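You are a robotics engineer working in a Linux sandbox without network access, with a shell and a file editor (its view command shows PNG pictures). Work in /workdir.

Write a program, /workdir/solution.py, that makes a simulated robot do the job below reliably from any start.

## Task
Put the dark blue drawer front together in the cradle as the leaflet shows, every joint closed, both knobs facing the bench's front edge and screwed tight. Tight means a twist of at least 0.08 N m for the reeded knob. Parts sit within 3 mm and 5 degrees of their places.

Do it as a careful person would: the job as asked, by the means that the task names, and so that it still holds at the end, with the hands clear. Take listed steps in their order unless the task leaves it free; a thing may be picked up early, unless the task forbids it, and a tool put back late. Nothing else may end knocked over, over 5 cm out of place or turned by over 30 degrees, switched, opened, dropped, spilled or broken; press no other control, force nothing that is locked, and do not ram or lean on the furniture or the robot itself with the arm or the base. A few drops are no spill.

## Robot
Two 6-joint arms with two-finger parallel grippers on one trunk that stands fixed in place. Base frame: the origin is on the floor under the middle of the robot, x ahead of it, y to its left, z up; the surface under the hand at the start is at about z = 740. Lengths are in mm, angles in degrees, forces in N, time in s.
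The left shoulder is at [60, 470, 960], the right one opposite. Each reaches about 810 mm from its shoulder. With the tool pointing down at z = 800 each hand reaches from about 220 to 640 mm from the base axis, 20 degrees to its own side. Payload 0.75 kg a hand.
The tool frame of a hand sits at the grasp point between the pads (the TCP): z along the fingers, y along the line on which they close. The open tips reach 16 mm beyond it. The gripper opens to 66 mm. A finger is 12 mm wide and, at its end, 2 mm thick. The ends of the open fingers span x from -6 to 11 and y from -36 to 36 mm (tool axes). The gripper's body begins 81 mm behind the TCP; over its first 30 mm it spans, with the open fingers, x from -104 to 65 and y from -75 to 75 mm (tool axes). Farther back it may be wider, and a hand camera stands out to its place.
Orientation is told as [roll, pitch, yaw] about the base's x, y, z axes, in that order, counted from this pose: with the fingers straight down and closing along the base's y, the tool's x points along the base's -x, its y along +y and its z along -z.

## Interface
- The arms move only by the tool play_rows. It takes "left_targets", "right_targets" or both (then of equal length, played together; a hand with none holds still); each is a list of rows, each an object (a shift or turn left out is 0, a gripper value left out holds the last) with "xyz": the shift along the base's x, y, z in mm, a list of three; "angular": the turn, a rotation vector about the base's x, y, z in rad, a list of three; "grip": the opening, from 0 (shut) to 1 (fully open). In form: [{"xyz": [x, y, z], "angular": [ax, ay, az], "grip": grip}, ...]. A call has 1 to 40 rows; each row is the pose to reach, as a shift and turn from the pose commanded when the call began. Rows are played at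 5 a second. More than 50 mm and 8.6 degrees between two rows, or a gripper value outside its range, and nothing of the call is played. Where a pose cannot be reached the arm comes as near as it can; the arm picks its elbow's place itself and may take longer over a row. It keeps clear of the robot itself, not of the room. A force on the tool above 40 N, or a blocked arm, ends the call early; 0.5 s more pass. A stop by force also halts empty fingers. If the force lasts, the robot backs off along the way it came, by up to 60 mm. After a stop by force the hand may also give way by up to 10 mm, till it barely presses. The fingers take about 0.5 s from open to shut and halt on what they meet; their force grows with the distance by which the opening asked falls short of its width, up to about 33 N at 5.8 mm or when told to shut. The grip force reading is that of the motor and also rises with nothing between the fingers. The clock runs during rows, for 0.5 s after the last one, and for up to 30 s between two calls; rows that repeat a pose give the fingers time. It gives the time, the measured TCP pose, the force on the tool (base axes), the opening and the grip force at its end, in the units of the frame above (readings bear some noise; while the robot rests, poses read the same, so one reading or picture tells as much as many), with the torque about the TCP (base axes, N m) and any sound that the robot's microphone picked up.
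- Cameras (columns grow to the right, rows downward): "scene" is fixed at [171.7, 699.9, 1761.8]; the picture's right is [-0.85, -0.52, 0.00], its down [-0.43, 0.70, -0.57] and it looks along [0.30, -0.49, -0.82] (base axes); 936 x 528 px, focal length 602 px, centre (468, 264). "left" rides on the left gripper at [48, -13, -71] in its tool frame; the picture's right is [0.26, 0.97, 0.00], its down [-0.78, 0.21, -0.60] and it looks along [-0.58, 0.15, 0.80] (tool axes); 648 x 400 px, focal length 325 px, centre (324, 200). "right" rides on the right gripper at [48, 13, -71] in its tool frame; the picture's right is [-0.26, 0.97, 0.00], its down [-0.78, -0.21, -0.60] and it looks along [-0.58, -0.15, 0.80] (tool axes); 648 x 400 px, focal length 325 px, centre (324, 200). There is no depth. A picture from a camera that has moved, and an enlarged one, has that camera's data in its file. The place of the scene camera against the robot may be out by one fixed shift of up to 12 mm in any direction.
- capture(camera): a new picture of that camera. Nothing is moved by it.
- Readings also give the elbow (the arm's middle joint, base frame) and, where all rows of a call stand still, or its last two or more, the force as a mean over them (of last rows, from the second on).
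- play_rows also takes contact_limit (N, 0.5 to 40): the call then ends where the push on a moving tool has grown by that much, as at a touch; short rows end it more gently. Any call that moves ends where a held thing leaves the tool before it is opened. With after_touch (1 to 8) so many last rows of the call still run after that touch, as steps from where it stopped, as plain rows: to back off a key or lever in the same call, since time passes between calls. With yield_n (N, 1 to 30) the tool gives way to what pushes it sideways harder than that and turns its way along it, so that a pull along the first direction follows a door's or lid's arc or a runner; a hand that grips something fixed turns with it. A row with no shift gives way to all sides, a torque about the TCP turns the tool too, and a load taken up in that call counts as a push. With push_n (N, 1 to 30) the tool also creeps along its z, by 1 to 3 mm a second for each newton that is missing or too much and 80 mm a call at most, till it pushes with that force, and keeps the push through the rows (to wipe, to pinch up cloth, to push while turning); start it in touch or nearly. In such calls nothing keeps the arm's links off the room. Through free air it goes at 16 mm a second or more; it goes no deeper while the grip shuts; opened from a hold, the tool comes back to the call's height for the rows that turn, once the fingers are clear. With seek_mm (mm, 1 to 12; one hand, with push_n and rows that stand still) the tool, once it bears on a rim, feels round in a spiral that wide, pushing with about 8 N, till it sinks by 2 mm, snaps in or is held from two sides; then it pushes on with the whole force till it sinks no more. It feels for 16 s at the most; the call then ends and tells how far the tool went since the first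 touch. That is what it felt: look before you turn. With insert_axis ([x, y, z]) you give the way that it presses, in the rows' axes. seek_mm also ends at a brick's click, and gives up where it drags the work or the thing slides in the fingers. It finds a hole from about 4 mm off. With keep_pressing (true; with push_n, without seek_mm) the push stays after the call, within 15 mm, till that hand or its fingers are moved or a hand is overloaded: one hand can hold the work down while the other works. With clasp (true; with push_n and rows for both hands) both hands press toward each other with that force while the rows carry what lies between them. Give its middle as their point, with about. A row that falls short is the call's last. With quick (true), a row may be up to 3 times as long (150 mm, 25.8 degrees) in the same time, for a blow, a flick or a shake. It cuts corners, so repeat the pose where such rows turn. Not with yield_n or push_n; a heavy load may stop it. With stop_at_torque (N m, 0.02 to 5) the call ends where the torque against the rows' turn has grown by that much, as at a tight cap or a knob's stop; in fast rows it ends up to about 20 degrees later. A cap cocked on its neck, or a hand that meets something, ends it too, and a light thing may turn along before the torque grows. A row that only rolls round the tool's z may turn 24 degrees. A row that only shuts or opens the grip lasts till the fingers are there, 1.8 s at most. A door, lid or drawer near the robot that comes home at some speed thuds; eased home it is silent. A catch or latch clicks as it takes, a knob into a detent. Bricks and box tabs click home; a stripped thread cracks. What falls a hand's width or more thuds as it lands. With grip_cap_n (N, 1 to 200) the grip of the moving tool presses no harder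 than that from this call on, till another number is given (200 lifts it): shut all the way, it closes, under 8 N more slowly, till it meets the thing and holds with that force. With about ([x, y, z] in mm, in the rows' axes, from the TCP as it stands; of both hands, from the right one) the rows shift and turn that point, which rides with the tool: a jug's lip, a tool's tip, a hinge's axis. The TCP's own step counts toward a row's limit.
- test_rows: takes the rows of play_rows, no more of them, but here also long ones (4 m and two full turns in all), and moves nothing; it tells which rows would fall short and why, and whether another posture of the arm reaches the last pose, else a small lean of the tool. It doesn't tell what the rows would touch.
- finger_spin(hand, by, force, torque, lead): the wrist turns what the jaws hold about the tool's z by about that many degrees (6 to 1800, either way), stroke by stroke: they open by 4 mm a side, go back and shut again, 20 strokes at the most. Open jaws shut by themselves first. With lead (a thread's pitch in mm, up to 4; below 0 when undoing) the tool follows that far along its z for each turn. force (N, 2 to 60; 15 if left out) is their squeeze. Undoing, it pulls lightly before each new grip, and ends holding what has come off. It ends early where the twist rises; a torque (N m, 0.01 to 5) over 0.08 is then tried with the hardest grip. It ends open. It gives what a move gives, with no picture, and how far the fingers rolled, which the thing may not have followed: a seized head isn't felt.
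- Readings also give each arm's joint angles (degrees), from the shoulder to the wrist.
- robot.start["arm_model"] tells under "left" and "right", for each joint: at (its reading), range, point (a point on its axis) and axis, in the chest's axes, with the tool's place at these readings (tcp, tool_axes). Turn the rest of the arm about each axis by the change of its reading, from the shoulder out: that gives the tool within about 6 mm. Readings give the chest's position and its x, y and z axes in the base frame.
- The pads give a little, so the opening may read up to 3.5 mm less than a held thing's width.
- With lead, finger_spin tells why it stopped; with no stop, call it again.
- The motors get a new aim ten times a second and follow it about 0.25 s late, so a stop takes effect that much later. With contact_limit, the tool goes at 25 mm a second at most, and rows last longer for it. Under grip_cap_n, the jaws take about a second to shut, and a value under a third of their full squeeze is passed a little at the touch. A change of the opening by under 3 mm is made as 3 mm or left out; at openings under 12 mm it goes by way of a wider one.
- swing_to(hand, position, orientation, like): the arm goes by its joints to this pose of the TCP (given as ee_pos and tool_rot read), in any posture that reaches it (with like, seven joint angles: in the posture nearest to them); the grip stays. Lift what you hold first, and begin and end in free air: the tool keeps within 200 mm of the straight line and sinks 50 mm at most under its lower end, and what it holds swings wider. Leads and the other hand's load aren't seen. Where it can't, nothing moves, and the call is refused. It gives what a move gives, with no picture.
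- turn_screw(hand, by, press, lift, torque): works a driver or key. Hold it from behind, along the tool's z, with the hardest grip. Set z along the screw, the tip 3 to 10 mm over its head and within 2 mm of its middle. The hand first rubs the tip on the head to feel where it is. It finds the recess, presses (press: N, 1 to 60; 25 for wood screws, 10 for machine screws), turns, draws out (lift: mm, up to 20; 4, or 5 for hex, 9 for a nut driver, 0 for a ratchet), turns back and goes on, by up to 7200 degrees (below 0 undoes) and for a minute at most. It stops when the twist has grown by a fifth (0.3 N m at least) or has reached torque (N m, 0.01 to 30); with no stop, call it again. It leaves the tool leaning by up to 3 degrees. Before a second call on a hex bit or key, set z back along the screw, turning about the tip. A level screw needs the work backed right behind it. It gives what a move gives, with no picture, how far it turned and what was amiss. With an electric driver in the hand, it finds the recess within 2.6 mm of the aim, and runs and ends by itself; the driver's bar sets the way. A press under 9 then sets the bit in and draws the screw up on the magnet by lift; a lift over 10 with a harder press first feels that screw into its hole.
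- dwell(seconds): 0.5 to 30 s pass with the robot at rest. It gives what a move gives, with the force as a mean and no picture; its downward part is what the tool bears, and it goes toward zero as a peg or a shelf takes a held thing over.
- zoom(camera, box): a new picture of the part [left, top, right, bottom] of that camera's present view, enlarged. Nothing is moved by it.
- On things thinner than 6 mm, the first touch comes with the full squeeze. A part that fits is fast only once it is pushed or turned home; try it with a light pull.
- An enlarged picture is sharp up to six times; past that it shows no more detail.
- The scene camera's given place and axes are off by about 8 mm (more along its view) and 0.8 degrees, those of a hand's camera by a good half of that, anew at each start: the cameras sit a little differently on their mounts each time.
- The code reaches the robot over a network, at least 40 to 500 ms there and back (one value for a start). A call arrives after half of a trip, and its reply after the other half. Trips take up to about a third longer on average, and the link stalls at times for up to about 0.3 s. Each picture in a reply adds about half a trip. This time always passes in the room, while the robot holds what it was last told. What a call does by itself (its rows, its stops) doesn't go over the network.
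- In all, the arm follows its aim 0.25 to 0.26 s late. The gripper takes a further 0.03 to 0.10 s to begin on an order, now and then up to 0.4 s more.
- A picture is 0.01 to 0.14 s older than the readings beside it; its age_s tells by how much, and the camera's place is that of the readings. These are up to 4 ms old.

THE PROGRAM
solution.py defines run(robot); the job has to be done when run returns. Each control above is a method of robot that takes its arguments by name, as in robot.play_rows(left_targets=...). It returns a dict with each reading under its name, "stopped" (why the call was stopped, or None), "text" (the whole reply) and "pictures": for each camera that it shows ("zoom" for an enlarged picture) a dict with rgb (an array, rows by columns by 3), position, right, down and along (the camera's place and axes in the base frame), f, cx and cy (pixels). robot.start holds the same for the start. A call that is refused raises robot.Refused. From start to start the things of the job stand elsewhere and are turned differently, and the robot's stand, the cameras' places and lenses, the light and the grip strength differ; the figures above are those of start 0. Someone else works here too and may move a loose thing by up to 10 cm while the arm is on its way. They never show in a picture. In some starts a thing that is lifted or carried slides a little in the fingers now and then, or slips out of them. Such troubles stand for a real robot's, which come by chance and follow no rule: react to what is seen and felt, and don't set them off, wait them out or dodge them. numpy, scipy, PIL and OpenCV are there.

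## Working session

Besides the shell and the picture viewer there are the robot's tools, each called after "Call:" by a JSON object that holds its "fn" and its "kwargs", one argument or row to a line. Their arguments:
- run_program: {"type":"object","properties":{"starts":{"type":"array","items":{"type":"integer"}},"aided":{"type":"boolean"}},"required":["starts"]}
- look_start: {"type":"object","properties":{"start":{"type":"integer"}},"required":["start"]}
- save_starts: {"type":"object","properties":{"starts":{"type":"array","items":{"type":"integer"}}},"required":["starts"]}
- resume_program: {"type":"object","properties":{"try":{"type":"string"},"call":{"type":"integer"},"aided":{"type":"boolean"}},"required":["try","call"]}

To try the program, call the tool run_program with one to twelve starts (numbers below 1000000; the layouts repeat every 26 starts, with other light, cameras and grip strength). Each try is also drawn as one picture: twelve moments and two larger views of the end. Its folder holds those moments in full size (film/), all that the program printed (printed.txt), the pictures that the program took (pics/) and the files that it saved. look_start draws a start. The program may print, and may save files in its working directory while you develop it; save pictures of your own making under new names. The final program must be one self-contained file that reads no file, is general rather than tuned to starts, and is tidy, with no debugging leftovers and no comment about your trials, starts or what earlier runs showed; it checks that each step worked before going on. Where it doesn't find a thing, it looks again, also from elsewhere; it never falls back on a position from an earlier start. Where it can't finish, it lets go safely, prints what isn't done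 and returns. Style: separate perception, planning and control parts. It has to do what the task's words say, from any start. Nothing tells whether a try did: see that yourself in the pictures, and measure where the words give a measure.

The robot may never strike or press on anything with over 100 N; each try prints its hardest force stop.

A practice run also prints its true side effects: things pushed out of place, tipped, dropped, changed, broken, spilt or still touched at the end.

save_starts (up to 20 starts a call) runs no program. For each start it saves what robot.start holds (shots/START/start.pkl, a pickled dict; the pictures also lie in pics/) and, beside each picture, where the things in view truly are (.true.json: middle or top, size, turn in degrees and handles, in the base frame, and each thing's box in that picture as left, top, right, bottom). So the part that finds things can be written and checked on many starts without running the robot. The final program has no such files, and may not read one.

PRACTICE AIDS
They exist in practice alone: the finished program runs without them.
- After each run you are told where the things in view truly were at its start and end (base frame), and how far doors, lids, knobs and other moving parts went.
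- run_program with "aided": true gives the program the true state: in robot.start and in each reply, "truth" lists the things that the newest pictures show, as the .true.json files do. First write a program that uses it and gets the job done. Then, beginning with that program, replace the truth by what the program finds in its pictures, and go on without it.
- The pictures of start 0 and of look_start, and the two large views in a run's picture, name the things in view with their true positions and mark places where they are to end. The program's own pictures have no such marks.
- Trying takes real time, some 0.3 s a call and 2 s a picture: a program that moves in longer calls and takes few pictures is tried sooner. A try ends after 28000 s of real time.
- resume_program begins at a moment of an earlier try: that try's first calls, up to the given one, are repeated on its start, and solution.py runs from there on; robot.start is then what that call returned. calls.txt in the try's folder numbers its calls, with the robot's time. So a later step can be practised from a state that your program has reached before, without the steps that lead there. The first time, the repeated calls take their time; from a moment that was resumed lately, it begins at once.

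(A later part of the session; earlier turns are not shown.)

```bash
cd /workdir; ls -R runs/003_start0; cat runs/003_start0/calls.txt; python3 -c "
from PIL import Image
import glob
fs=sorted(glob.glob('runs/003_start0/pics/*.png'))
print(fs)
"
```

```text
runs/003_start0:
calls.txt
film
film.png
pics
printed.txt
solution.py

runs/003_start0/film:
00_0s.png
01_0s.png
02_0s.png
03_0s.png
04_0s.png
05_0s.png
06_1s.png
07_1s.png
08_1s.png
09_1s.png
10_1s.png
11_1s.png

runs/003_start0/pics:
000_left.json
000_left.png
000_right.json
000_right.png
000_scene.json
000_scene.png
001_zoom.json
001_zoom.png
002_zoom.json
002_zoom.png
003_zoom.json
003_zoom.png
004_zoom.json
004_zoom.png
005_zoom.json
005_zoom.png
006_zoom.json
006_zoom.png
007_zoom.json
007_zoom.png
008_zoom.json
008_zoom.png
009_zoom.json
009_zoom.png
1 0.1 s zoom
2 0.2 s zoom
3 0.3 s zoom
4 0.5 s zoom
5 0.6 s zoom
6 0.8 s zoom
7 0.9 s zoom
8 1.0 s zoom
9 1.1 s zoom
['runs/003_start0/pics/000_left.png', 'runs/003_start0/pics/000_right.png', 'runs/003_start0/pics/000_scene.png', 'runs/003_start0/pics/001_zoom.png', 'runs/003_start0/pics/002_zoom.png', 'runs/003_start0/pics/003_zoom.png', 'runs/003_start0/pics/004_zoom.png', 'runs/003_start0/pics/005_zoom.png', 'runs/003_start0/pics/006_zoom.png', 'runs/003_start0/pics/007_zoom.png', 'runs/003_start0/pics/008_zoom.png', 'runs/003_start0/pics/009_zoom.png']
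```

```bash
cd /workdir; cat > mont.py <<'EOF'
import sys
from PIL import Image, ImageDraw
def mont(fs,out,cols=2,scale=1.0,label=True):
    ims=[Image.open(f).convert('RGB') for f in fs]
    ims=[i.resize((int(i.width*scale),int(i.height*scale)),Image.LANCZOS) if scale!=1 else i for i in ims]
    w=max(i.width for i in ims);h=max(i.height for i in ims)
    rows=(len(ims)+cols-1)//cols
    W=Image.new('RGB',(w*cols,h*rows))
    for k,i in enumerate(ims):
        W.paste(i,((k%cols)*w,(k//cols)*h))
        if label: ImageDraw.Draw(W).text(((k%cols)*w+3,(k//cols)*h+3),fs[k].split('/')[-1],fill=(255,0,0))
    W.save(out)
if __name__=='__main__':
    mont(sys.argv[4:],sys.argv[1],int(sys.argv[2]),float(sys.argv[3]))
EOF
python3 mont.py /tmp/a.png 2 1 runs/003_start0/pics/00[2-7]_zoom.png
```

```text
(no output)
```

View /tmp/a.png

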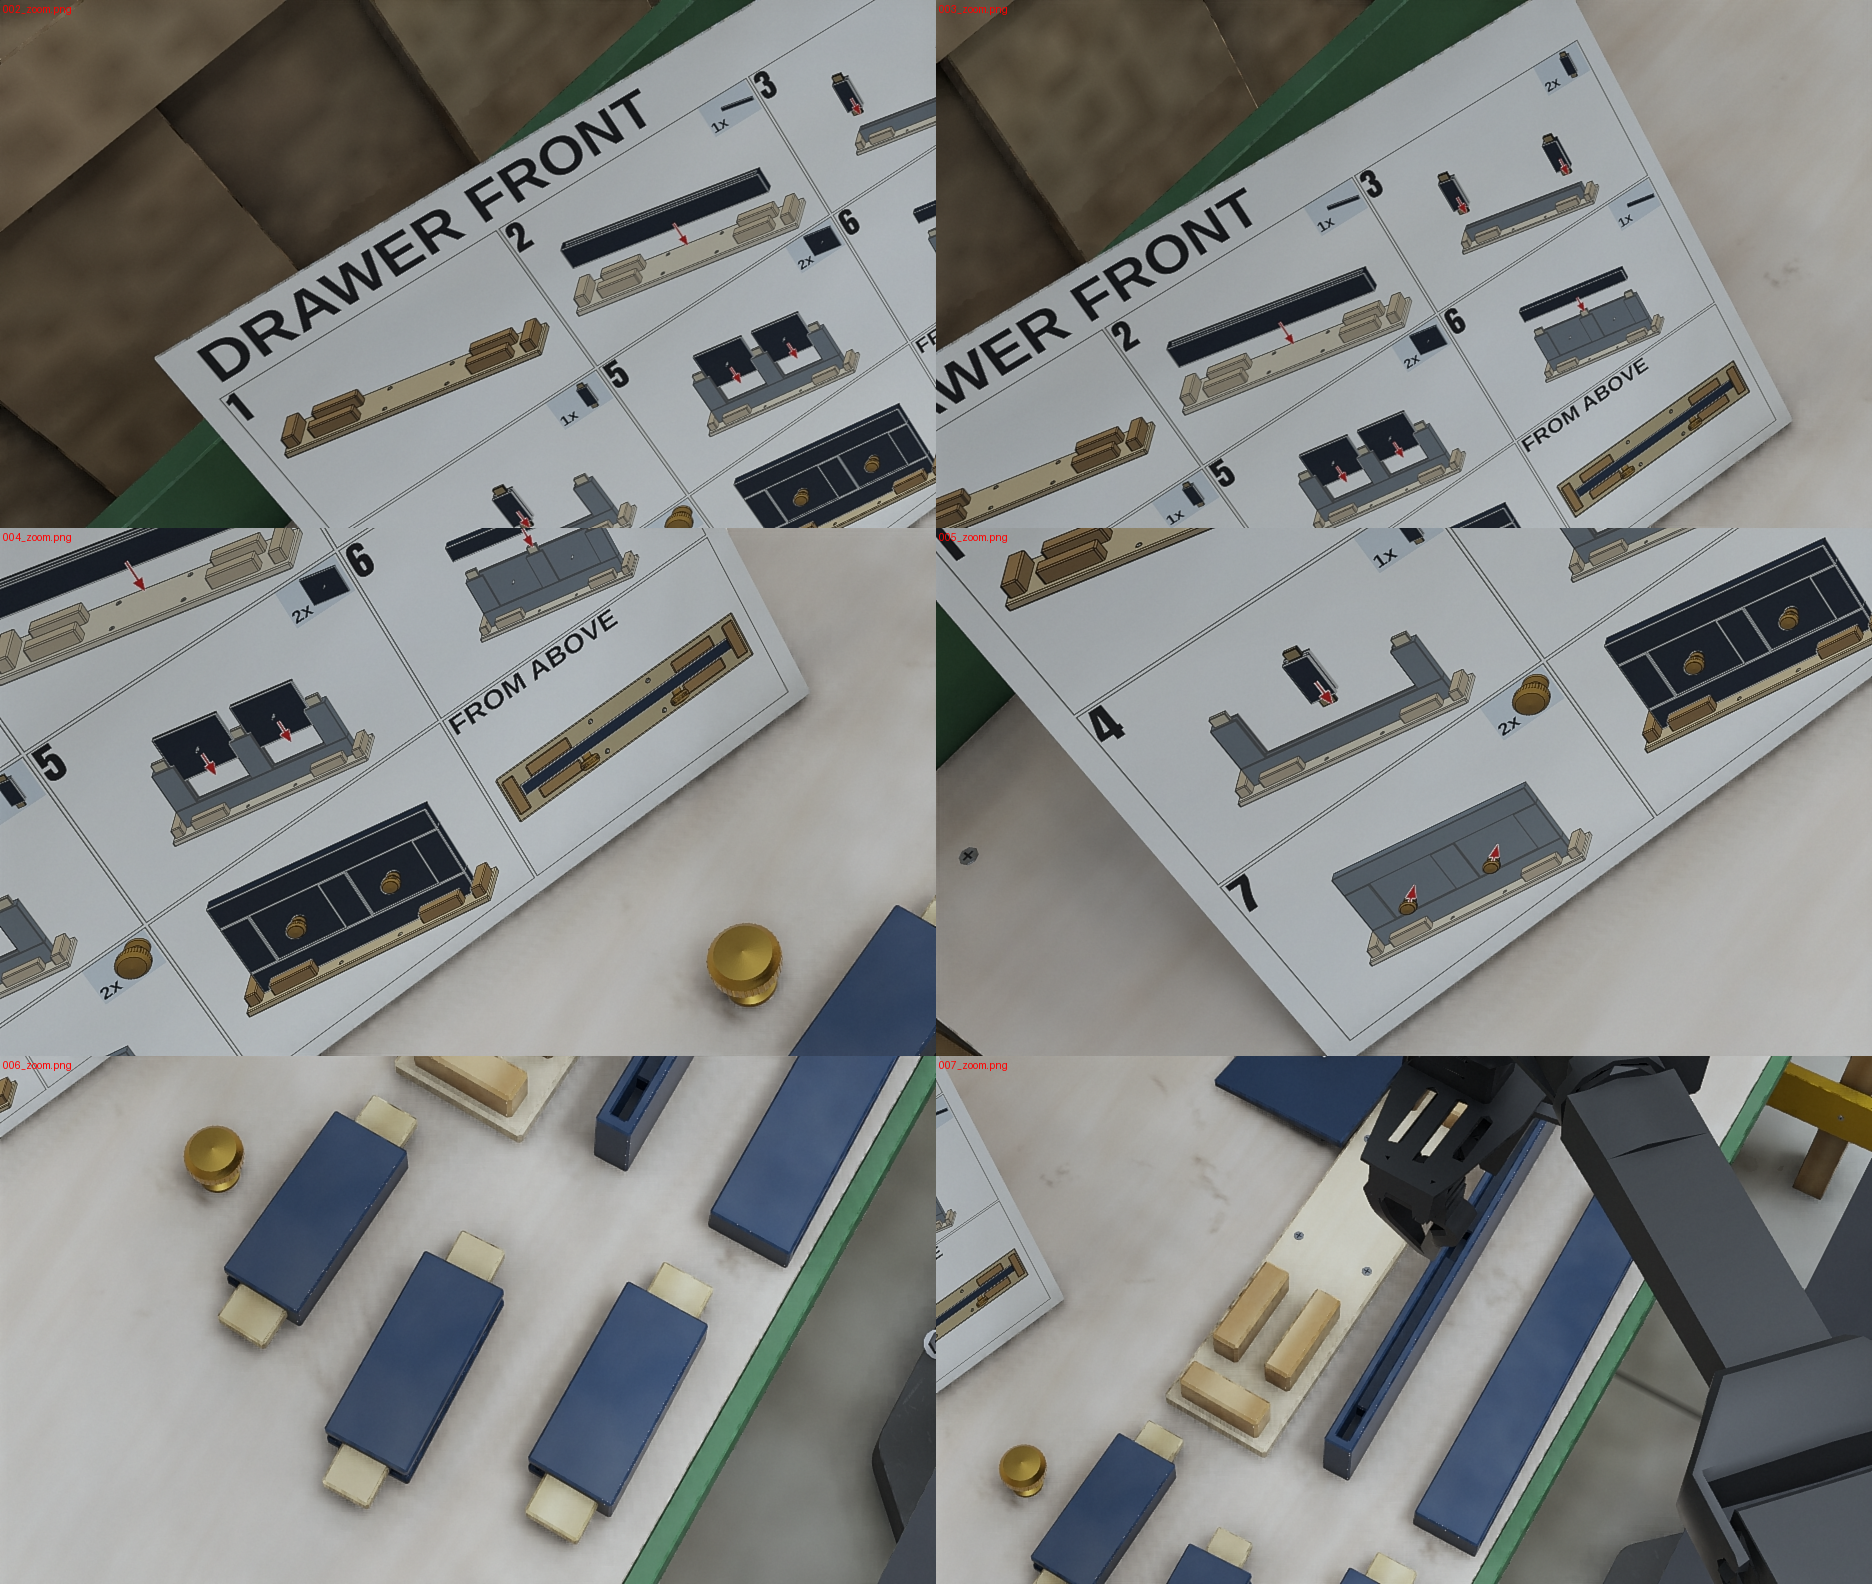

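View /workdir/runs/003_start0/film.png

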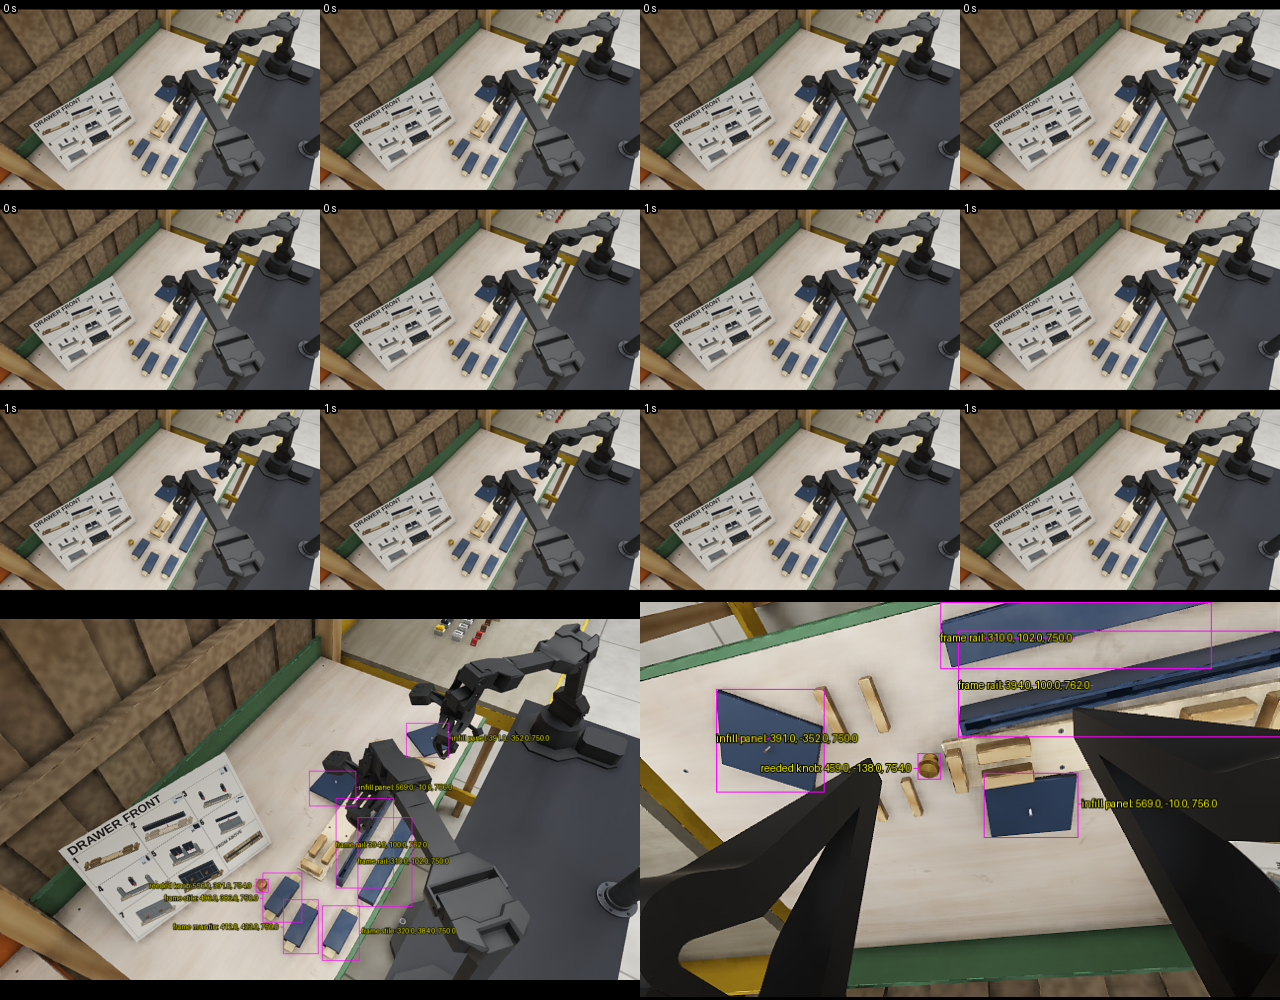

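```bash
cd /workdir; python3 -c "
import json,pickle
for s in range(14,26):
    th={}
    for c in ['scene','left','right']:
        for t in json.load(open(f'shots/{s}/pics/000_{c}.true.json'))['things']:
            th[(t['name'],tuple(t['centre']))]=t
    d=pickle.load(open(f'shots/{s}/start.pkl','rb'))
    print('---',s,d['pictures']['scene']['position'],d['pictures']['scene']['f'], '; '.join('%s %d,%d,%d y%d t%d'%(t['name'].split()[-1],*t['centre'],t['yaw'],t['tilt']) for k,t in sorted(th.items())))
"
cat > solution.py <<'EOF'
import numpy as np, os, sys, time
def show(r):
    print({k:v for k,v in r.items() if k not in('pictures','truth','text')}, list(r['pictures']))
    print('TEXT',r['text'][:1500])
def run(robot):
    print(os.getcwd(), os.listdir('.'), sys.version, os.cpu_count())
    t=time.time()
    r=robot.play_rows(left_targets=[{"xyz":[0,10*i,0]} for i in range(1,6)])
    print(time.time()-t); show(r)
    r=robot.test_rows(left_targets=[{"xyz":[0,100,-100],"angular":[0,-1.5,0]},{"xyz":[600,100,-100],"angular":[0,-1.5,0]}])
    show(r)
    t=time.time()
    r=robot.capture(camera='left'); print(time.time()-t);show(r)
    t=time.time()
    r=robot.capture(camera='scene'); print(time.time()-t)
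    r=robot.dwell(seconds=0.5); show(r)
    r=robot.swing_to(hand='left',position=[300,400,950],orientation=[0,0,0]); show(r)
    r=robot.play_rows(left_targets=[{"xyz":[0,0,0],"grip":0}]); show(r)
    r=robot.capture(camera='left')
EOF
```

```text
--- 14 [ 170.8  929.4 1452.4] 557.1 muntin 462,421,750 y-24 t90; rail 326,55,750 y-91 t90; rail 394,23,762 y-90 t0; stile 315,367,750 y-8 t90; stile 562,315,750 y4 t90; panel 371,-278,760 y96 t8; panel 603,-169,757 y-60 t8; leaflet 770,338,873 y-86 t0; knob 391,595,754 y-68 t0; knob 561,-328,754 y48 t0
--- 15 [ 256.5  834.  1670.6] 694.1 muntin 397,408,750 y-2 t90; rail 327,87,750 y-91 t90; rail 384,45,762 y-91 t0; stile 314,416,750 y3 t90; stile 481,432,750 y-9 t90; panel 599,39,750 y-83 t0; panel 612,-183,757 y12 t7; leaflet 695,476,873 y-108 t0; knob 354,-406,754 y179 t0; knob 461,557,754 y83 t0
--- 16 [ 300.1 -570.6 1532. ] 504.9 muntin 421,447,750 y-7 t90; rail 313,112,750 y-92 t90; rail 393,62,762 y-94 t0; stile 343,397,750 y-3 t90; stile 533,366,750 y15 t90; panel 365,-213,764 y-90 t0; panel 570,-189,761 y100 t11; leaflet 735,353,873 y-78 t0; knob 327,-321,754 y-168 t0; knob 468,593,754 y-141 t0
--- 17 [-436.9  799.9 1651. ] 725.3 muntin 393,400,750 y-7 t90; rail 365,112,750 y-95 t90; rail 600,159,762 y74 t0; stile 320,387,750 y0 t90; stile 522,445,750 y6 t90; panel 354,-201,764 y10 t0; panel 592,-159,758 y104 t8; knob 402,-359,754 y-5 t0; knob 439,533,754 y-100 t0
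--- 18 [ -90.6  892.4 1852. ] 725.3 muntin 391,420,750 y10 t90; rail 320,105,750 y-93 t90; rail 389,127,762 y-90 t0; stile 307,418,750 y0 t90; stile 491,388,750 y-1 t90; panel 460,-204,764 y4 t0; panel 615,53,750 y130 t0; leaflet 675,398,873 y-100 t0; knob 322,531,754 y39 t0; knob 331,-314,754 y-2 t0
--- 19 [-341.3  709.7 1855.3] 725.3 muntin 404,407,750 y0 t90; rail 321,118,750 y-88 t90; rail 387,94,762 y-93 t0; stile 330,432,750 y9 t90; stile 483,393,750 y-4 t90; panel 395,-183,764 y77 t0; panel 613,-118,750 y97 t0; leaflet 644,482,873 y-84 t0; knob 398,-341,754 y-59 t0; knob 439,603,754 y174 t0
--- 20 [-491.5  820.9 1626.6] 725.3 muntin 416,267,750 y1 t90; rail 324,2,750 y-94 t90; rail 394,-3,762 y-91 t0; stile 318,274,750 y3 t90; stile 507,285,750 y6 t90; panel 365,-313,764 y-90 t0; panel 462,-470,750 y-22 t0; leaflet 653,363,873 y-90 t0; knob 511,437,754 y-14 t0; knob 587,-122,754 y123 t0
--- 21 [ -62.4 -790.7 1820.2] 725.3 muntin 401,299,750 y-13 t90; rail 319,68,750 y-89 t90; rail 395,8,762 y-88 t0; stile 311,355,750 y4 t90; stile 485,354,750 y6 t90; panel 409,-350,759 y-39 t8; panel 600,-136,750 y83 t0; leaflet 713,336,873 y-77 t0; knob 339,466,754 y-54 t0; knob 578,-353,754 y-40 t0
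--- 22 [  72.8  949.5 1415.9] 647.8 muntin 398,365,750 y9 t90; rail 316,51,750 y-90 t90; rail 387,83,762 y-91 t0; stile 314,365,750 y-5 t90; stile 499,415,750 y7 t90; panel 365,-213,764 y-90 t0; panel 603,58,750 y-171 t0; leaflet 706,469,873 y-94 t0; knob 378,576,754 y165 t0; knob 419,-369,754 y92 t0
--- 23 [-436.6 -701.1 1677.9] 725.3 muntin 428,277,750 y-4 t90; rail 336,0,750 y-89 t90; rail 411,-13,762 y-90 t0; stile 322,303,750 y4 t90; stile 533,311,750 y0 t90; panel 353,-293,764 y12 t0; panel 533,-38,759 y-96 t8; knob 393,507,754 y-58 t0; knob 511,-404,754 y102 t0
--- 24 [ 300.8 -657.5 1456.1] 518.0 muntin 403,399,750 y0 t90; rail 320,106,750 y-89 t90; rail 394,118,762 y-85 t0; stile 315,426,750 y1 t90; stile 475,386,750 y-3 t90; panel 419,-188,764 y70 t0; panel 606,-174,758 y-35 t6; leaflet 721,341,873 y-71 t0; knob 411,-347,754 y102 t0; knob 478,506,754 y159 t0
--- 25 [-186.3 1176.4 2083.3] 725.3 muntin 484,393,750 y16 t90; rail 375,105,750 y-88 t90; rail 460,58,762 y94 t0; stile 373,394,750 y-1 t90; stile 641,321,750 y21 t90; panel 415,-213,764 y-90 t0; panel 664,-210,757 y48 t6; knob 375,-323,754 y-97 t0; knob 503,503,754 y-25 t0
```

Call:
{"fn": "run_program", "kwargs": {
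  "starts": [0],
  "aided": true
}}

```text
start 0: the program ran to its end; ended at 6 s after 8 calls; force stops 0; side effects: none; picture: runs/004_start0/film.png
truly, at the start (base frame, mm): frame rail middle [394.0, 100.0, 762.0], turned -88.0 degrees; frame rail middle [310.0, 102.0, 750.0], turned -88.0 degrees; frame stile middle [320.0, 384.0, 750.0], turned 2.0 degrees; frame muntin middle [412.0, 423.0, 750.0], turned 5.0 degrees; frame stile middle [496.0, 386.0, 750.0], turned 1.0 degrees; infill panel middle [569.0, -10.0, 756.0], turned 87.0 degrees; infill panel middle [391.0, -352.0, 750.0], turned 55.0 degrees; reeded knob middle [556.0, 391.0, 754.0], turned 169.0 degrees; reeded knob middle [459.0, -138.0, 754.0], turned -161.0 degrees
truly, at the end (base frame, mm): frame rail middle [394.0, 100.0, 762.0], turned -88.0 degrees; frame rail middle [310.0, 102.0, 750.0], turned -88.0 degrees; frame stile middle [320.0, 384.0, 750.0], turned 2.0 degrees; frame muntin middle [412.0, 423.0, 750.0], turned 5.0 degrees; frame stile middle [496.0, 386.0, 750.0], turned 1.0 degrees; infill panel middle [569.0, -10.0, 756.0], turned 87.0 degrees; infill panel middle [391.0, -352.0, 750.0], turned 55.0 degrees; reeded knob middle [556.0, 391.0, 754.0], turned 169.0 degrees; reeded knob middle [459.0, -138.0, 754.0], turned -161.0 degrees
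0.0], 'chest axes': [[1.0, 0.0, 0.0], [0.0, 1.0, 0.0], [0.0, 0.0, 1.0]]} []
TEXT time: 4.6
left_ee_pos: [299.5, 399.5, 944.6]
left_tool_rot: [0.5, 1.5, -0.1]
left_ft_force: [8.0, -3.7, 0.4]
left_wrist_torque: [0.13, 0.24, 0.01]
left_grip_width: 66.0
left_gripper_force: 0.1
left_joint angles: [16.5, -14.9, 0.0, 128.7, -0.1, 67.8, 16.4]
left_elbow: [40.8, 475.9, 1265.1]
right_ee_pos: [286.8, -41.3, 1053.8]
right_tool_rot: [-0.8, 0.4, 0.1]
right_ft_force: [-2.6, -6.0, -3.4]
right_wrist_torque: [0.09, -0.04, 0.0]
right_grip_width: 66.0
right_gripper_force: 0.1
right_joint angles: [62.1, 28.0, 0.0, 51.1, 0.0, 101.8, 62.0]
right_elbow: [150.0, -299.0, 1197.1]
chest position: [-0.0, -0.1, 960.0]
chest axes: [[1.0, 0.0, 0.0], [0.0, 1.0, 0.0], [0.0, 0.0, 1.0]]
{'stopped': None, 'time': 5.8, 'left_ee_pos': [299.0, 400.0, 944.1], 'left_tool_rot': [0.5, 1.5, 0.0], 'left_ft_force': [7.5, -1.1, -0.9], 'left_mean force': [7.02, -2.1, -0.5], 'left_wrist_torque': [-0.02, 0.0, -0.04], 'left_grip_width': 0.0, 'left_gripper_force': 24.0, 'left_joint angles': [16.4, -15.0, 0.0, 128.9, -0.1, 67.7, 16.3], 'left_elbow': [40.8, 475.9, 1265.1], 'right_ee_pos': [286.9, -41.3, 1053.8], 'right_tool_rot': [-0.8, 0.4, 0.1], 'right_ft_force': [-2.3, -4.8, -3.0], 'right_mean force': [-2.78, -4.89, -2.69], 'right_wrist_torque': [0.09, -0.01, 0.01], 'right_grip_width': 66.0, 'right_gripper_force': 0.0, 'right_joint angles': [62.1, 28.0, 0.0, 51.1, 0.0, 101.8, 62.0], 'right_elbow': [150.0, -299.0, 1197.1], "left joints allow a turn about the tool's z of": [190.0, -160.0], 'chest position': [-0.0, -0.1, 960.0], 'chest axes': [[1.0, 0.0, 0.0], [0.0, 1.0, 0.0], [0.0, 0.0, 1.0]]} []
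TEXT time: 5.8
left_ee_pos: [299.0, 400.0, 944.1]
left_tool_rot: [0.5, 1.5, 0.0]
left_ft_force: [7.5, -1.1, -0.9]
left_mean force: [7.02, -2.1, -0.5]
left_wrist_torque: [-0.02, 0.0, -0.04]
left_grip_width: 0.0
left_gripper_force: 24.0
left_joint angles: [16.4, -15.0, 0.0, 128.9, -0.1, 67.7, 16.3]
left_elbow: [40.8, 475.9, 1265.1]
right_ee_pos: [286.9, -41.3, 1053.8]
right_tool_rot: [-0.8, 0.4, 0.1]
right_ft_force: [-2.3, -4.8, -3.0]
right_mean force: [-2.78, -4.89, -2.69]
right_wrist_torque: [0.09, -0.01, 0.01]
right_grip_width: 66.0
right_gripper_force: 0.0
right_joint angles: [62.1, 28.0, 0.0, 51.1, 0.0, 101.8, 62.0]
right_elbow: [150.0, -299.0, 1197.1]
left joints allow a turn about the tool's z of: [190.0, -160.0]
chest position: [-0.0, -0.1, 960.0]
chest axes: [[1.0, 0.0, 0.0], [0.0, 1.0, 0.0], [0.0, 0.0, 1.0]]
```

```bash
cd /workdir; head -c 5000 runs/004_start0/printed.txt | grep -v '^right_\|^chest\|^left_' | cut -c1-900; cat runs/004_start0/calls.txt; ls runs/004_start0 runs/004_start0/pics; grep -n -i 'row\|short' runs/004_start0/printed.txt | cut -c1-600
```

```text
/workdir/runs/004_start0 ['.link', 'solution.py', 'printed.txt', 'pics'] 3.13.15 (main, Aug  5 2026, 12:25:43) [GCC 15.3.0] 2
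4.461322546005249
{'stopped': None, 'time': 1.6, 'left_ee_pos': [356.2, 270.0, 1021.6], 'left_tool_rot': [0.9, 1.3, 0.0], 'left_ft_force': [8.6, -6.6, 2.5], 'left_wrist_torque': [0.12, 0.25, 0.02], 'left_grip_width': 66.0, 'left_gripper_force': 0.1, 'left_joint angles': [34.0, 1.1, 0.0, 96.1, 0.0, 84.5, 34.0], 'left_elbow': [114.0, 432.9, 1259.0], 'right_ee_pos': [286.8, -41.5, 1053.5], 'right_tool_rot': [-0.8, 0.4, 0.1], 'right_ft_force': [-3.8, -7.0, -4.6], 'right_wrist_torque': [0.15, -0.01, 0.0], 'right_grip_width': 66.0, 'right_gripper_force': 0.1, 'right_joint angles': [62.1, 28.0, 0.0, 51.2, 0.0, 101.8, 62.0], 'right_elbow': [150.0, -299.0, 1197.1], "left joints allow a turn about the tool's z of": [200.0, -140.0], 'chest position': [-0.0, -0.1, 960.0], 'chest axes': [[1.0, 0.0, 0.0], [0.0, 1.0, 0.0], [0.0, 0.0, 1.0]]} []
TEXT time: 1.6
left joints allow a turn about the tool's z of: [200.0, -140.0]
{'stopped': None, 'left hand would fall short': 'row 2 (row 2: joint 2 at its end (1 is at the shoulder); short by 108.0 mm and 0.0 degrees; no clear posture reaches the last pose from here)'} []
TEXT left hand would fall short: row 2 (row 2: joint 2 at its end (1 is at the shoulder); short by 108.0 mm and 0.0 degrees; no clear posture reaches the last pose from here)
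1.0962786674499512
{'stopped': None, 'taken': ''} ['left']
TEXT taken
1.5746283531188965
{'stopped': None, 'time': 3.1, 'left_ee_pos': [356.2, 270.3, 1021.6], 'left_tool_rot': [0.9, 1.3, 0.0], 'left_ft_force': [8.8, -7.2, 2.9], 'left_mean force': [8.84, -6.47, 2.76], 'left_wrist_torque': [0.11, 0.26, 0.01], 'left_grip_width': 66.0, 'left_gripper_force': 0.1, 'left_joint angles': [34.0, 1.0, 0.0, 96.2, 0.0, 84.4, 34.0], 'left_elbow': [114.1, 434.0, 1259.1], 'right_ee_pos': [286.8, -41.4, 1053.7], 'right_tool_rot': [-0.8, 0.4, 0.1], 'right_ft_force': [-2.4, -6.8, -2.7], 'right_mean force': [-3.32, -6.54, -3.59], 'right_wrist_torque': [0.13, -0.04, 0.03], 'right_grip_width': 66.0, 'right_gripper_force': 0.2, 'right_joint angles': [62.1, 28.0, 0.0, 51.1, 0.0, 101.8, 62.0], 'right_elbow': [150.0, -299.0, 1197.1], 'chest position': [-0.0, -0.1, 960.0], 'chest axes': [[1.0, 0.0, 0.0], [0.0, 1.0, 0.0], [0.0, 0.0, 1.0]]} []
TEXT time: 3.1
{'stopped': None, 'time': 4.6, 'left_ee_pos': [299.5, 399.5, 944.6], 'left_tool_rot': [0.5, 1.5, -0.1], 'left_ft_force': [8.0, -3.7, 0.4], 'left_wrist_torque': [0.13, 0.24, 0.01], 'left_grip_width': 66.0, 'left_gripper_force': 0.1, 'left_joint angles': [16.5, -14.9, 0.0, 128.7, -0.1, 67.8, 16.4], 'left_elbow': [40.8, 475.9, 1265.1], 'right_ee_pos': [286.8, -41.3, 1053.8], 'right_tool_rot': [-0.8, 0.4, 0.1], 'right_ft_force': [-2.6, -6.0, -3.4], 'right_wrist_torque': [0.09, -0.04, 0.0], 'right_grip_width': 66.0, 'right_gripper_force': 0.1, 'right_joint angles': [62.1, 28.0, 0.0, 51.1, 0.0, 101.8, 62.0], 'right_elbow': [150.0, -299.0, 1197.1], 'chest position': [-0.0, -0.1, 960.0], 'chest axes': [[1.0, 0.0, 0.0], [0.0, 1.0, 0.0], [0.0, 0.0, 1.0]]} []
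TEXT time: 4.6
righ
1 1.6 s play_rows
2 1.7 s test_rows
3 1.7 s capture
4 1.9 s capture
5 3.1 s dwell
6 4.6 s swing_to
7 5.8 s play_rows
8 5.9 s capture
runs/004_start0:
calls.txt
film
film.png
pics
printed.txt
solution.py

runs/004_start0/pics:
000_left.json
000_left.png
000_right.json
000_right.png
000_scene.json
000_scene.png
003_left.json
003_left.png
004_scene.json
004_scene.png
008_left.json
008_left.png
24:{'stopped': None, 'left hand would fall short': 'row 2 (row 2: joint 2 at its end (1 is at the shoulder); short by 108.0 mm and 0.0 degrees; no clear posture reaches the last pose from here)'} []
25:TEXT left hand would fall short: row 2 (row 2: joint 2 at its end (1 is at the shoulder); short by 108.0 mm and 0.0 degrees; no clear posture reaches the last pose from here)
```

```bash
mkdir -p /workdir/dev /workdir/exp; cd /workdir; cat > dev/base0.py <<'EOF'
import numpy as np, cv2, pickle, time
from scipy.spatial.transform import Rotation as Rot
D=np.pi/180
def rx(a): c,s=np.cos(a),np.sin(a); return np.array([[1,0,0],[0,c,-s],[0,s,c]])
def ry(a): c,s=np.cos(a),np.sin(a); return np.array([[c,0,s],[0,1,0],[-s,0,c]])
def rz(a): c,s=np.cos(a),np.sin(a); return np.array([[c,-s,0],[s,c,0],[0,0,1]])
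def pose(R=None,p=(0,0,0)):
    T=np.eye(4)
    if R is not None: T[:3,:3]=R
    T[:3,3]=p; return T
def inv(T): return pose(T[:3,:3].T,-T[:3,:3].T@T[:3,3])
def rotvec(R): return cv2.Rodrigues(np.ascontiguousarray(R))[0].ravel() if np.trace(R)<2.99 else Rot.from_matrix(R).as_rotvec()
def rotmat(v): return cv2.Rodrigues(np.asarray(v,float))[0]
def unit(v): v=np.asarray(v,float); return v/np.linalg.norm(v)
DOWN=np.diag([-1.,1,-1])
SIDE={'left':-1,'right':1}
L1,A1,L2,L3=305.85,11.23*D,300.,200.
QLO=np.array([-175,-104,2,-175,-105,-175])*D; QHI=np.array([175,70,178,175,126,175])*D
def shoulder(h): return np.array([60,-470.*SIDE[h],960])
def fk(h,q):
    s=SIDE[h]; R1=rz(s*q[0])
    e=shoulder(h)+L1*(R1@ry(q[1]+A1))[:,2]
    R3=R1@ry(q[1]+q[2]); w=e+L2*R3[:,2]
    R=R3@rz(s*q[3])@ry(q[4])@rz(s*q[5])
    return pose(R,w+L3*R[:,2])
def ik(h,T):
    s=SIDE[h]; w=T[:3,3]-L3*T[:3,2]-shoulder(h)
    d=np.linalg.norm(w)
    if d>=L1+L2-0.01 or d<60: return None
    hd=np.arctan2(w[1],w[0]); el=np.arctan2(np.hypot(w[0],w[1]),w[2])
    a=np.arccos((L1**2+d*d-L2**2)/(2*L1*d)); b=np.arccos((d*d-L1**2-L2**2)/(2*L1*L2))
    q2=el-a-A1; q3=b+A1
    M=(rz(hd)@ry(q2+q3)).T@T[:3,:3]
    return np.array([s*hd,q2,q3,s*np.arctan2(M[1,2],M[0,2]),np.arccos(np.clip(M[2,2],-1,1)),s*np.arctan2(M[2,1],-M[2,0])])
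def read_pose(r,h):
    a=np.array(r[h+'_tool_rot'])*D
    return pose(rz(a[2])@ry(a[1])@rx(a[0])@DOWN,r[h+'_ee_pos'])
def read_q(r,h): return np.delete(np.array(r[h+'_joint angles']),2)*D
def cam_pose(p):
    R=np.array([p['right'],p['down'],p['along']]).T; u,_,v=np.linalg.svd(R)
    return pose(u@v,p['position'])
def mount(h):
    s=SIDE[h]
    R=np.array([[-0.2565*s,0.9665,0],[-0.776,-0.206*s,-0.596],[-0.576,-0.153*s,0.803]]).T
    u,_,v=np.linalg.svd(R); return pose(u@v,[48,13*s,-71])
class Arm0:
    def __init__(s,robot,h):
        s.robot,s.h=robot,h; s.r=robot.start; s.cmd=read_pose(s.r,h); s.log=[]
    def rows(s,Ts,grip=None,**kw):
        for i in range(0,len(Ts),40):
            rows=[]
            for T in Ts[i:i+40]:
                row={'xyz':(T[:3,3]-s.cmd[:3,3]).tolist(),'angular':rotvec(T[:3,:3]@s.cmd[:3,:3].T).tolist()}
                if grip is not None: row['grip']=grip
                rows.append(row)
            s.r=s.robot.play_rows(**{s.h+'_targets':rows},**kw); s.cmd=Ts[i:i+40][-1].copy()
            s.log.append((s.cmd,{k:v for k,v in s.r.items() if k not in('pictures','truth')}))
            if s.r['stopped']: print('STOP',s.r['stopped']); break
        return s.r
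    def go(s,T,grip=None):
        q0,q1=ik(s.h,s.cmd),ik(s.h,T)
        assert q1 is not None and np.all(q1>QLO) and np.all(q1<QHI),(q1,T)
        n=1
        while True:
            P=[fk(s.h,q0+(q1-q0)*k/n) for k in range(n+1)]
            if all(np.linalg.norm(a[:3,3]-b[:3,3])<40 and np.linalg.norm(rotvec(a[:3,:3]@b[:3,:3].T))<7.5*D for a,b in zip(P,P[1:])): break
            n+=1
        return s.rows(P[1:]+[P[-1]],grip)
    def line(s,T,step=20,grip=None,**kw):
        A=s.cmd; v=rotvec(T[:3,:3]@A[:3,:3].T); d=T[:3,3]-A[:3,3]
        n=int(max(np.linalg.norm(d)/step,np.linalg.norm(v)/(7*D)))+1
        return s.rows([pose(rotmat(v*k/n)@A[:3,:3],A[:3,3]+d*k/n) for k in range(1,n+1)],grip,**kw)
    def pose(s): return read_pose(s.r,s.h)
def frame_z(z,x):
    z=unit(z); y=unit(np.cross(z,x)); return np.array([np.cross(y,z),y,z]).T
def look_pose(h,eye,target,up):
    z=unit(np.array(target,float)-eye); x=unit(np.cross(-np.array(up,float),z)); y=np.cross(z,x)
    return pose(np.array([x,y,z]).T,eye)@inv(mount(h))
def zoom_at(robot,cam,pic,P,k):
    C=cam_pose(pic); v=inv(C)[:3]@np.append(P,1); u=pic['f']*v[:2]/v[2]+[pic['cx'],pic['cy']]
    H,W=pic['rgb'].shape[:2]; w,h=W/k/2,H/k/2
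    u=np.clip(u,[w,h],[W-w,H-h])
    return robot.zoom(camera=cam,box=[float(u[0]-w),float(u[1]-h),float(u[0]+w),float(u[1]+h)])['pictures']['zoom']
EOF
cat > b.sh <<'EOF'
#!/bin/bash
cat "$@" > /workdir/solution.py
EOF
chmod +x b.sh
python3 - <<'EOF'
import sys; sys.path.insert(0,'dev')
from base0 import *
np.set_printoptions(precision=4,suppress=True,linewidth=150)
for s in range(0,26,3):
    d=pickle.load(open(f'shots/{s}/start.pkl','rb'))
    for h in SIDE:
        m=d['arm_model'][h]; q=np.delete(m['at'],2)*D
        T=fk(h,q); Tr=read_pose(d,h)
        print(s,h,T[:3,3]-[0,0,960]-m['tcp'],T[:3,3]-Tr[:3,3],(ik(h,Tr)-q)/D, d['chest position'],m['point'][1])
        if s==0: print(inv(pose(np.array(m['tool_axes']).T,Tr[:3,3]))@cam_pose(d['pictures'][h]), mount(h))
EOF
python3 mont.py /tmp/a.png 3 0.66 shots/{6,7,8,9,10,12,13,14,16,17,20,21,23,24,25}/pics/000_scene.png
```

```text
0 left [-0.1062 -0.0475 -0.2943] [ 0.0938 -0.3475 -0.1943] [ 0.0052 -0.0971  0.088  -0.0691 -0.0474  0.0678] [-0.0, -0.1, 960.0] [60.0, 470.0, 0.0]
[[  0.2566  -0.776   -0.5762  47.739 ]
 [  0.9666   0.2062   0.1525 -13.2284]
 [  0.0004  -0.596    0.8029 -70.826 ]
 [  0.       0.       0.       1.    ]] [[  0.2566  -0.7761  -0.5761  48.    ]
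 [  0.9665   0.206    0.1529 -13.    ]
 [ -0.      -0.596    0.803  -71.    ]
 [  0.       0.       0.       1.    ]]
0 right [-0.0604  0.0691 -0.2722] [-0.0604 -0.0309 -0.3722] [ 0.0375  0.025  -0.1139 -0.1043  0.0778  0.0533] [-0.0, -0.1, 960.0] [60.0, -470.0, 0.0]
[[ -0.2551  -0.7762  -0.5766  47.6149]
 [  0.9669  -0.2044  -0.1526  12.5448]
 [  0.0006  -0.5964   0.8026 -71.3592]
 [  0.       0.       0.       1.    ]] [[ -0.2566  -0.7761  -0.5761  48.    ]
 [  0.9665  -0.206   -0.1529  13.    ]
 [  0.      -0.596    0.803  -71.    ]
 [  0.       0.       0.       1.    ]]
3 left [-0.1394  0.0075 -0.3496] [-0.2394  0.0075 -0.5496] [-0.0109  0.0251 -0.1362 -0.014   0.1059  0.0054] [0.0, -0.2, 959.9] [60.0, 470.0, 0.0]
3 right [-0.068   0.0061 -0.2937] [-0.068   0.0061 -0.2937] [ 0.0099  0.0132 -0.0787 -0.0421  0.0633  0.0835] [0.0, -0.2, 959.9] [60.0, -470.0, 0.0]
6 left [ 0.0066 -0.0038 -0.2319] [-0.0934 -0.0038 -0.2319] [-0.0228 -0.0206 -0.0215  0.0242 -0.0089  0.052 ] [0.0, 0.0, 959.7] [60.0, 470.0, 0.0]
6 right [-0.0914  0.0211 -0.2755] [-0.0914  0.0211 -0.2755] [ 0.0043 -0.0546  0.0394 -0.0358 -0.0539  0.0833] [0.0, 0.0, 959.7] [60.0, -470.0, 0.0]
9 left [-0.1152  0.0359 -0.1783] [-0.0152 -0.0641 -0.0783] [ 0.0047 -0.0354  0.0288 -0.0271 -0.0422  0.101 ] [0.0, 0.1, 959.9] [60.0, 470.0, 0.0]
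9 right [-0.0837 -0.0354 -0.3431] [ 0.0163 -0.0354 -0.3431] [ 0.0279 -0.0678  0.0517 -0.063  -0.0602  0.0872] [0.0, 0.1, 959.9] [60.0, -470.0, 0.0]
12 left [-0.0543  0.005  -0.2521] [-0.2543  0.005  -0.2521] [ 0.0067 -0.0177 -0.0254 -0.0601 -0.0314  0.1052] [-0.0, -0.2, 960.1] [60.0, 470.0, 0.0]
12 right [-0.0487 -0.0484 -0.2551] [-0.0487 -0.0484 -0.2551] [-0.0072 -0.0063 -0.0402  0.0114  0.0051  0.0439] [-0.0, -0.2, 960.1] [60.0, -470.0, 0.0]
15 left [-0.0894  0.0397 -0.3478] [ 0.1106  0.0397 -0.3478] [ 0.0068 -0.0433 -0.0066  0.0126  0.0168  0.0984] [0.1, -0.0, 960.0] [60.0, 470.0, 0.0]
15 right [-0.0852 -0.0244 -0.2316] [ 0.0148 -0.1244 -0.1316] [ 0.0151  0.034  -0.0823 -0.014   0.0584  0.1023] [0.1, -0.0, 960.0] [60.0, -470.0, 0.0]
18 left [-0.0762  0.0125 -0.2632] [ 0.0238  0.0125 -0.2632] [ 0.0132 -0.0263 -0.0194 -0.0167  0.0044  0.0789] [-0.1, 0.1, 960.1] [60.0, 470.0, 0.0]
18 right [-0.1006 -0.0141 -0.2893] [-0.1006  0.0859 -0.3893] [-0.0069  0.0061 -0.0852 -0.0199  0.0792  0.032 ] [-0.1, 0.1, 960.1] [60.0, -470.0, 0.0]
21 left [-0.0315 -0.0609 -0.2252] [ 0.0685 -0.1609 -0.3252] [-0.0063 -0.0163 -0.0404 -0.0098  0.0776  0.0212] [0.0, -0.0, 960.0] [60.0, 470.0, 0.0]
21 right [-0.106   0.0156 -0.2236] [-0.106  -0.0844 -0.1236] [ 0.0099 -0.0146  0.0005 -0.0306 -0.0391  0.0263] [0.0, -0.0, 960.0] [60.0, -470.0, 0.0]
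24 left [-0.0334 -0.0016 -0.2375] [ 0.2666 -0.1016 -0.1375] [ 0.0378 -0.0777  0.0751 -0.0465 -0.0336  0.0555] [-0.1, 0.1, 960.0] [60.0, 470.0, 0.0]
24 right [-0.1439  0.0117 -0.2424] [-0.2439 -0.0883 -0.3424] [ 0.0103  0.0487 -0.1418 -0.0736  0.0854  0.097 ] [-0.1, 0.1, 960.0] [60.0, -470.0, 0.0]
```

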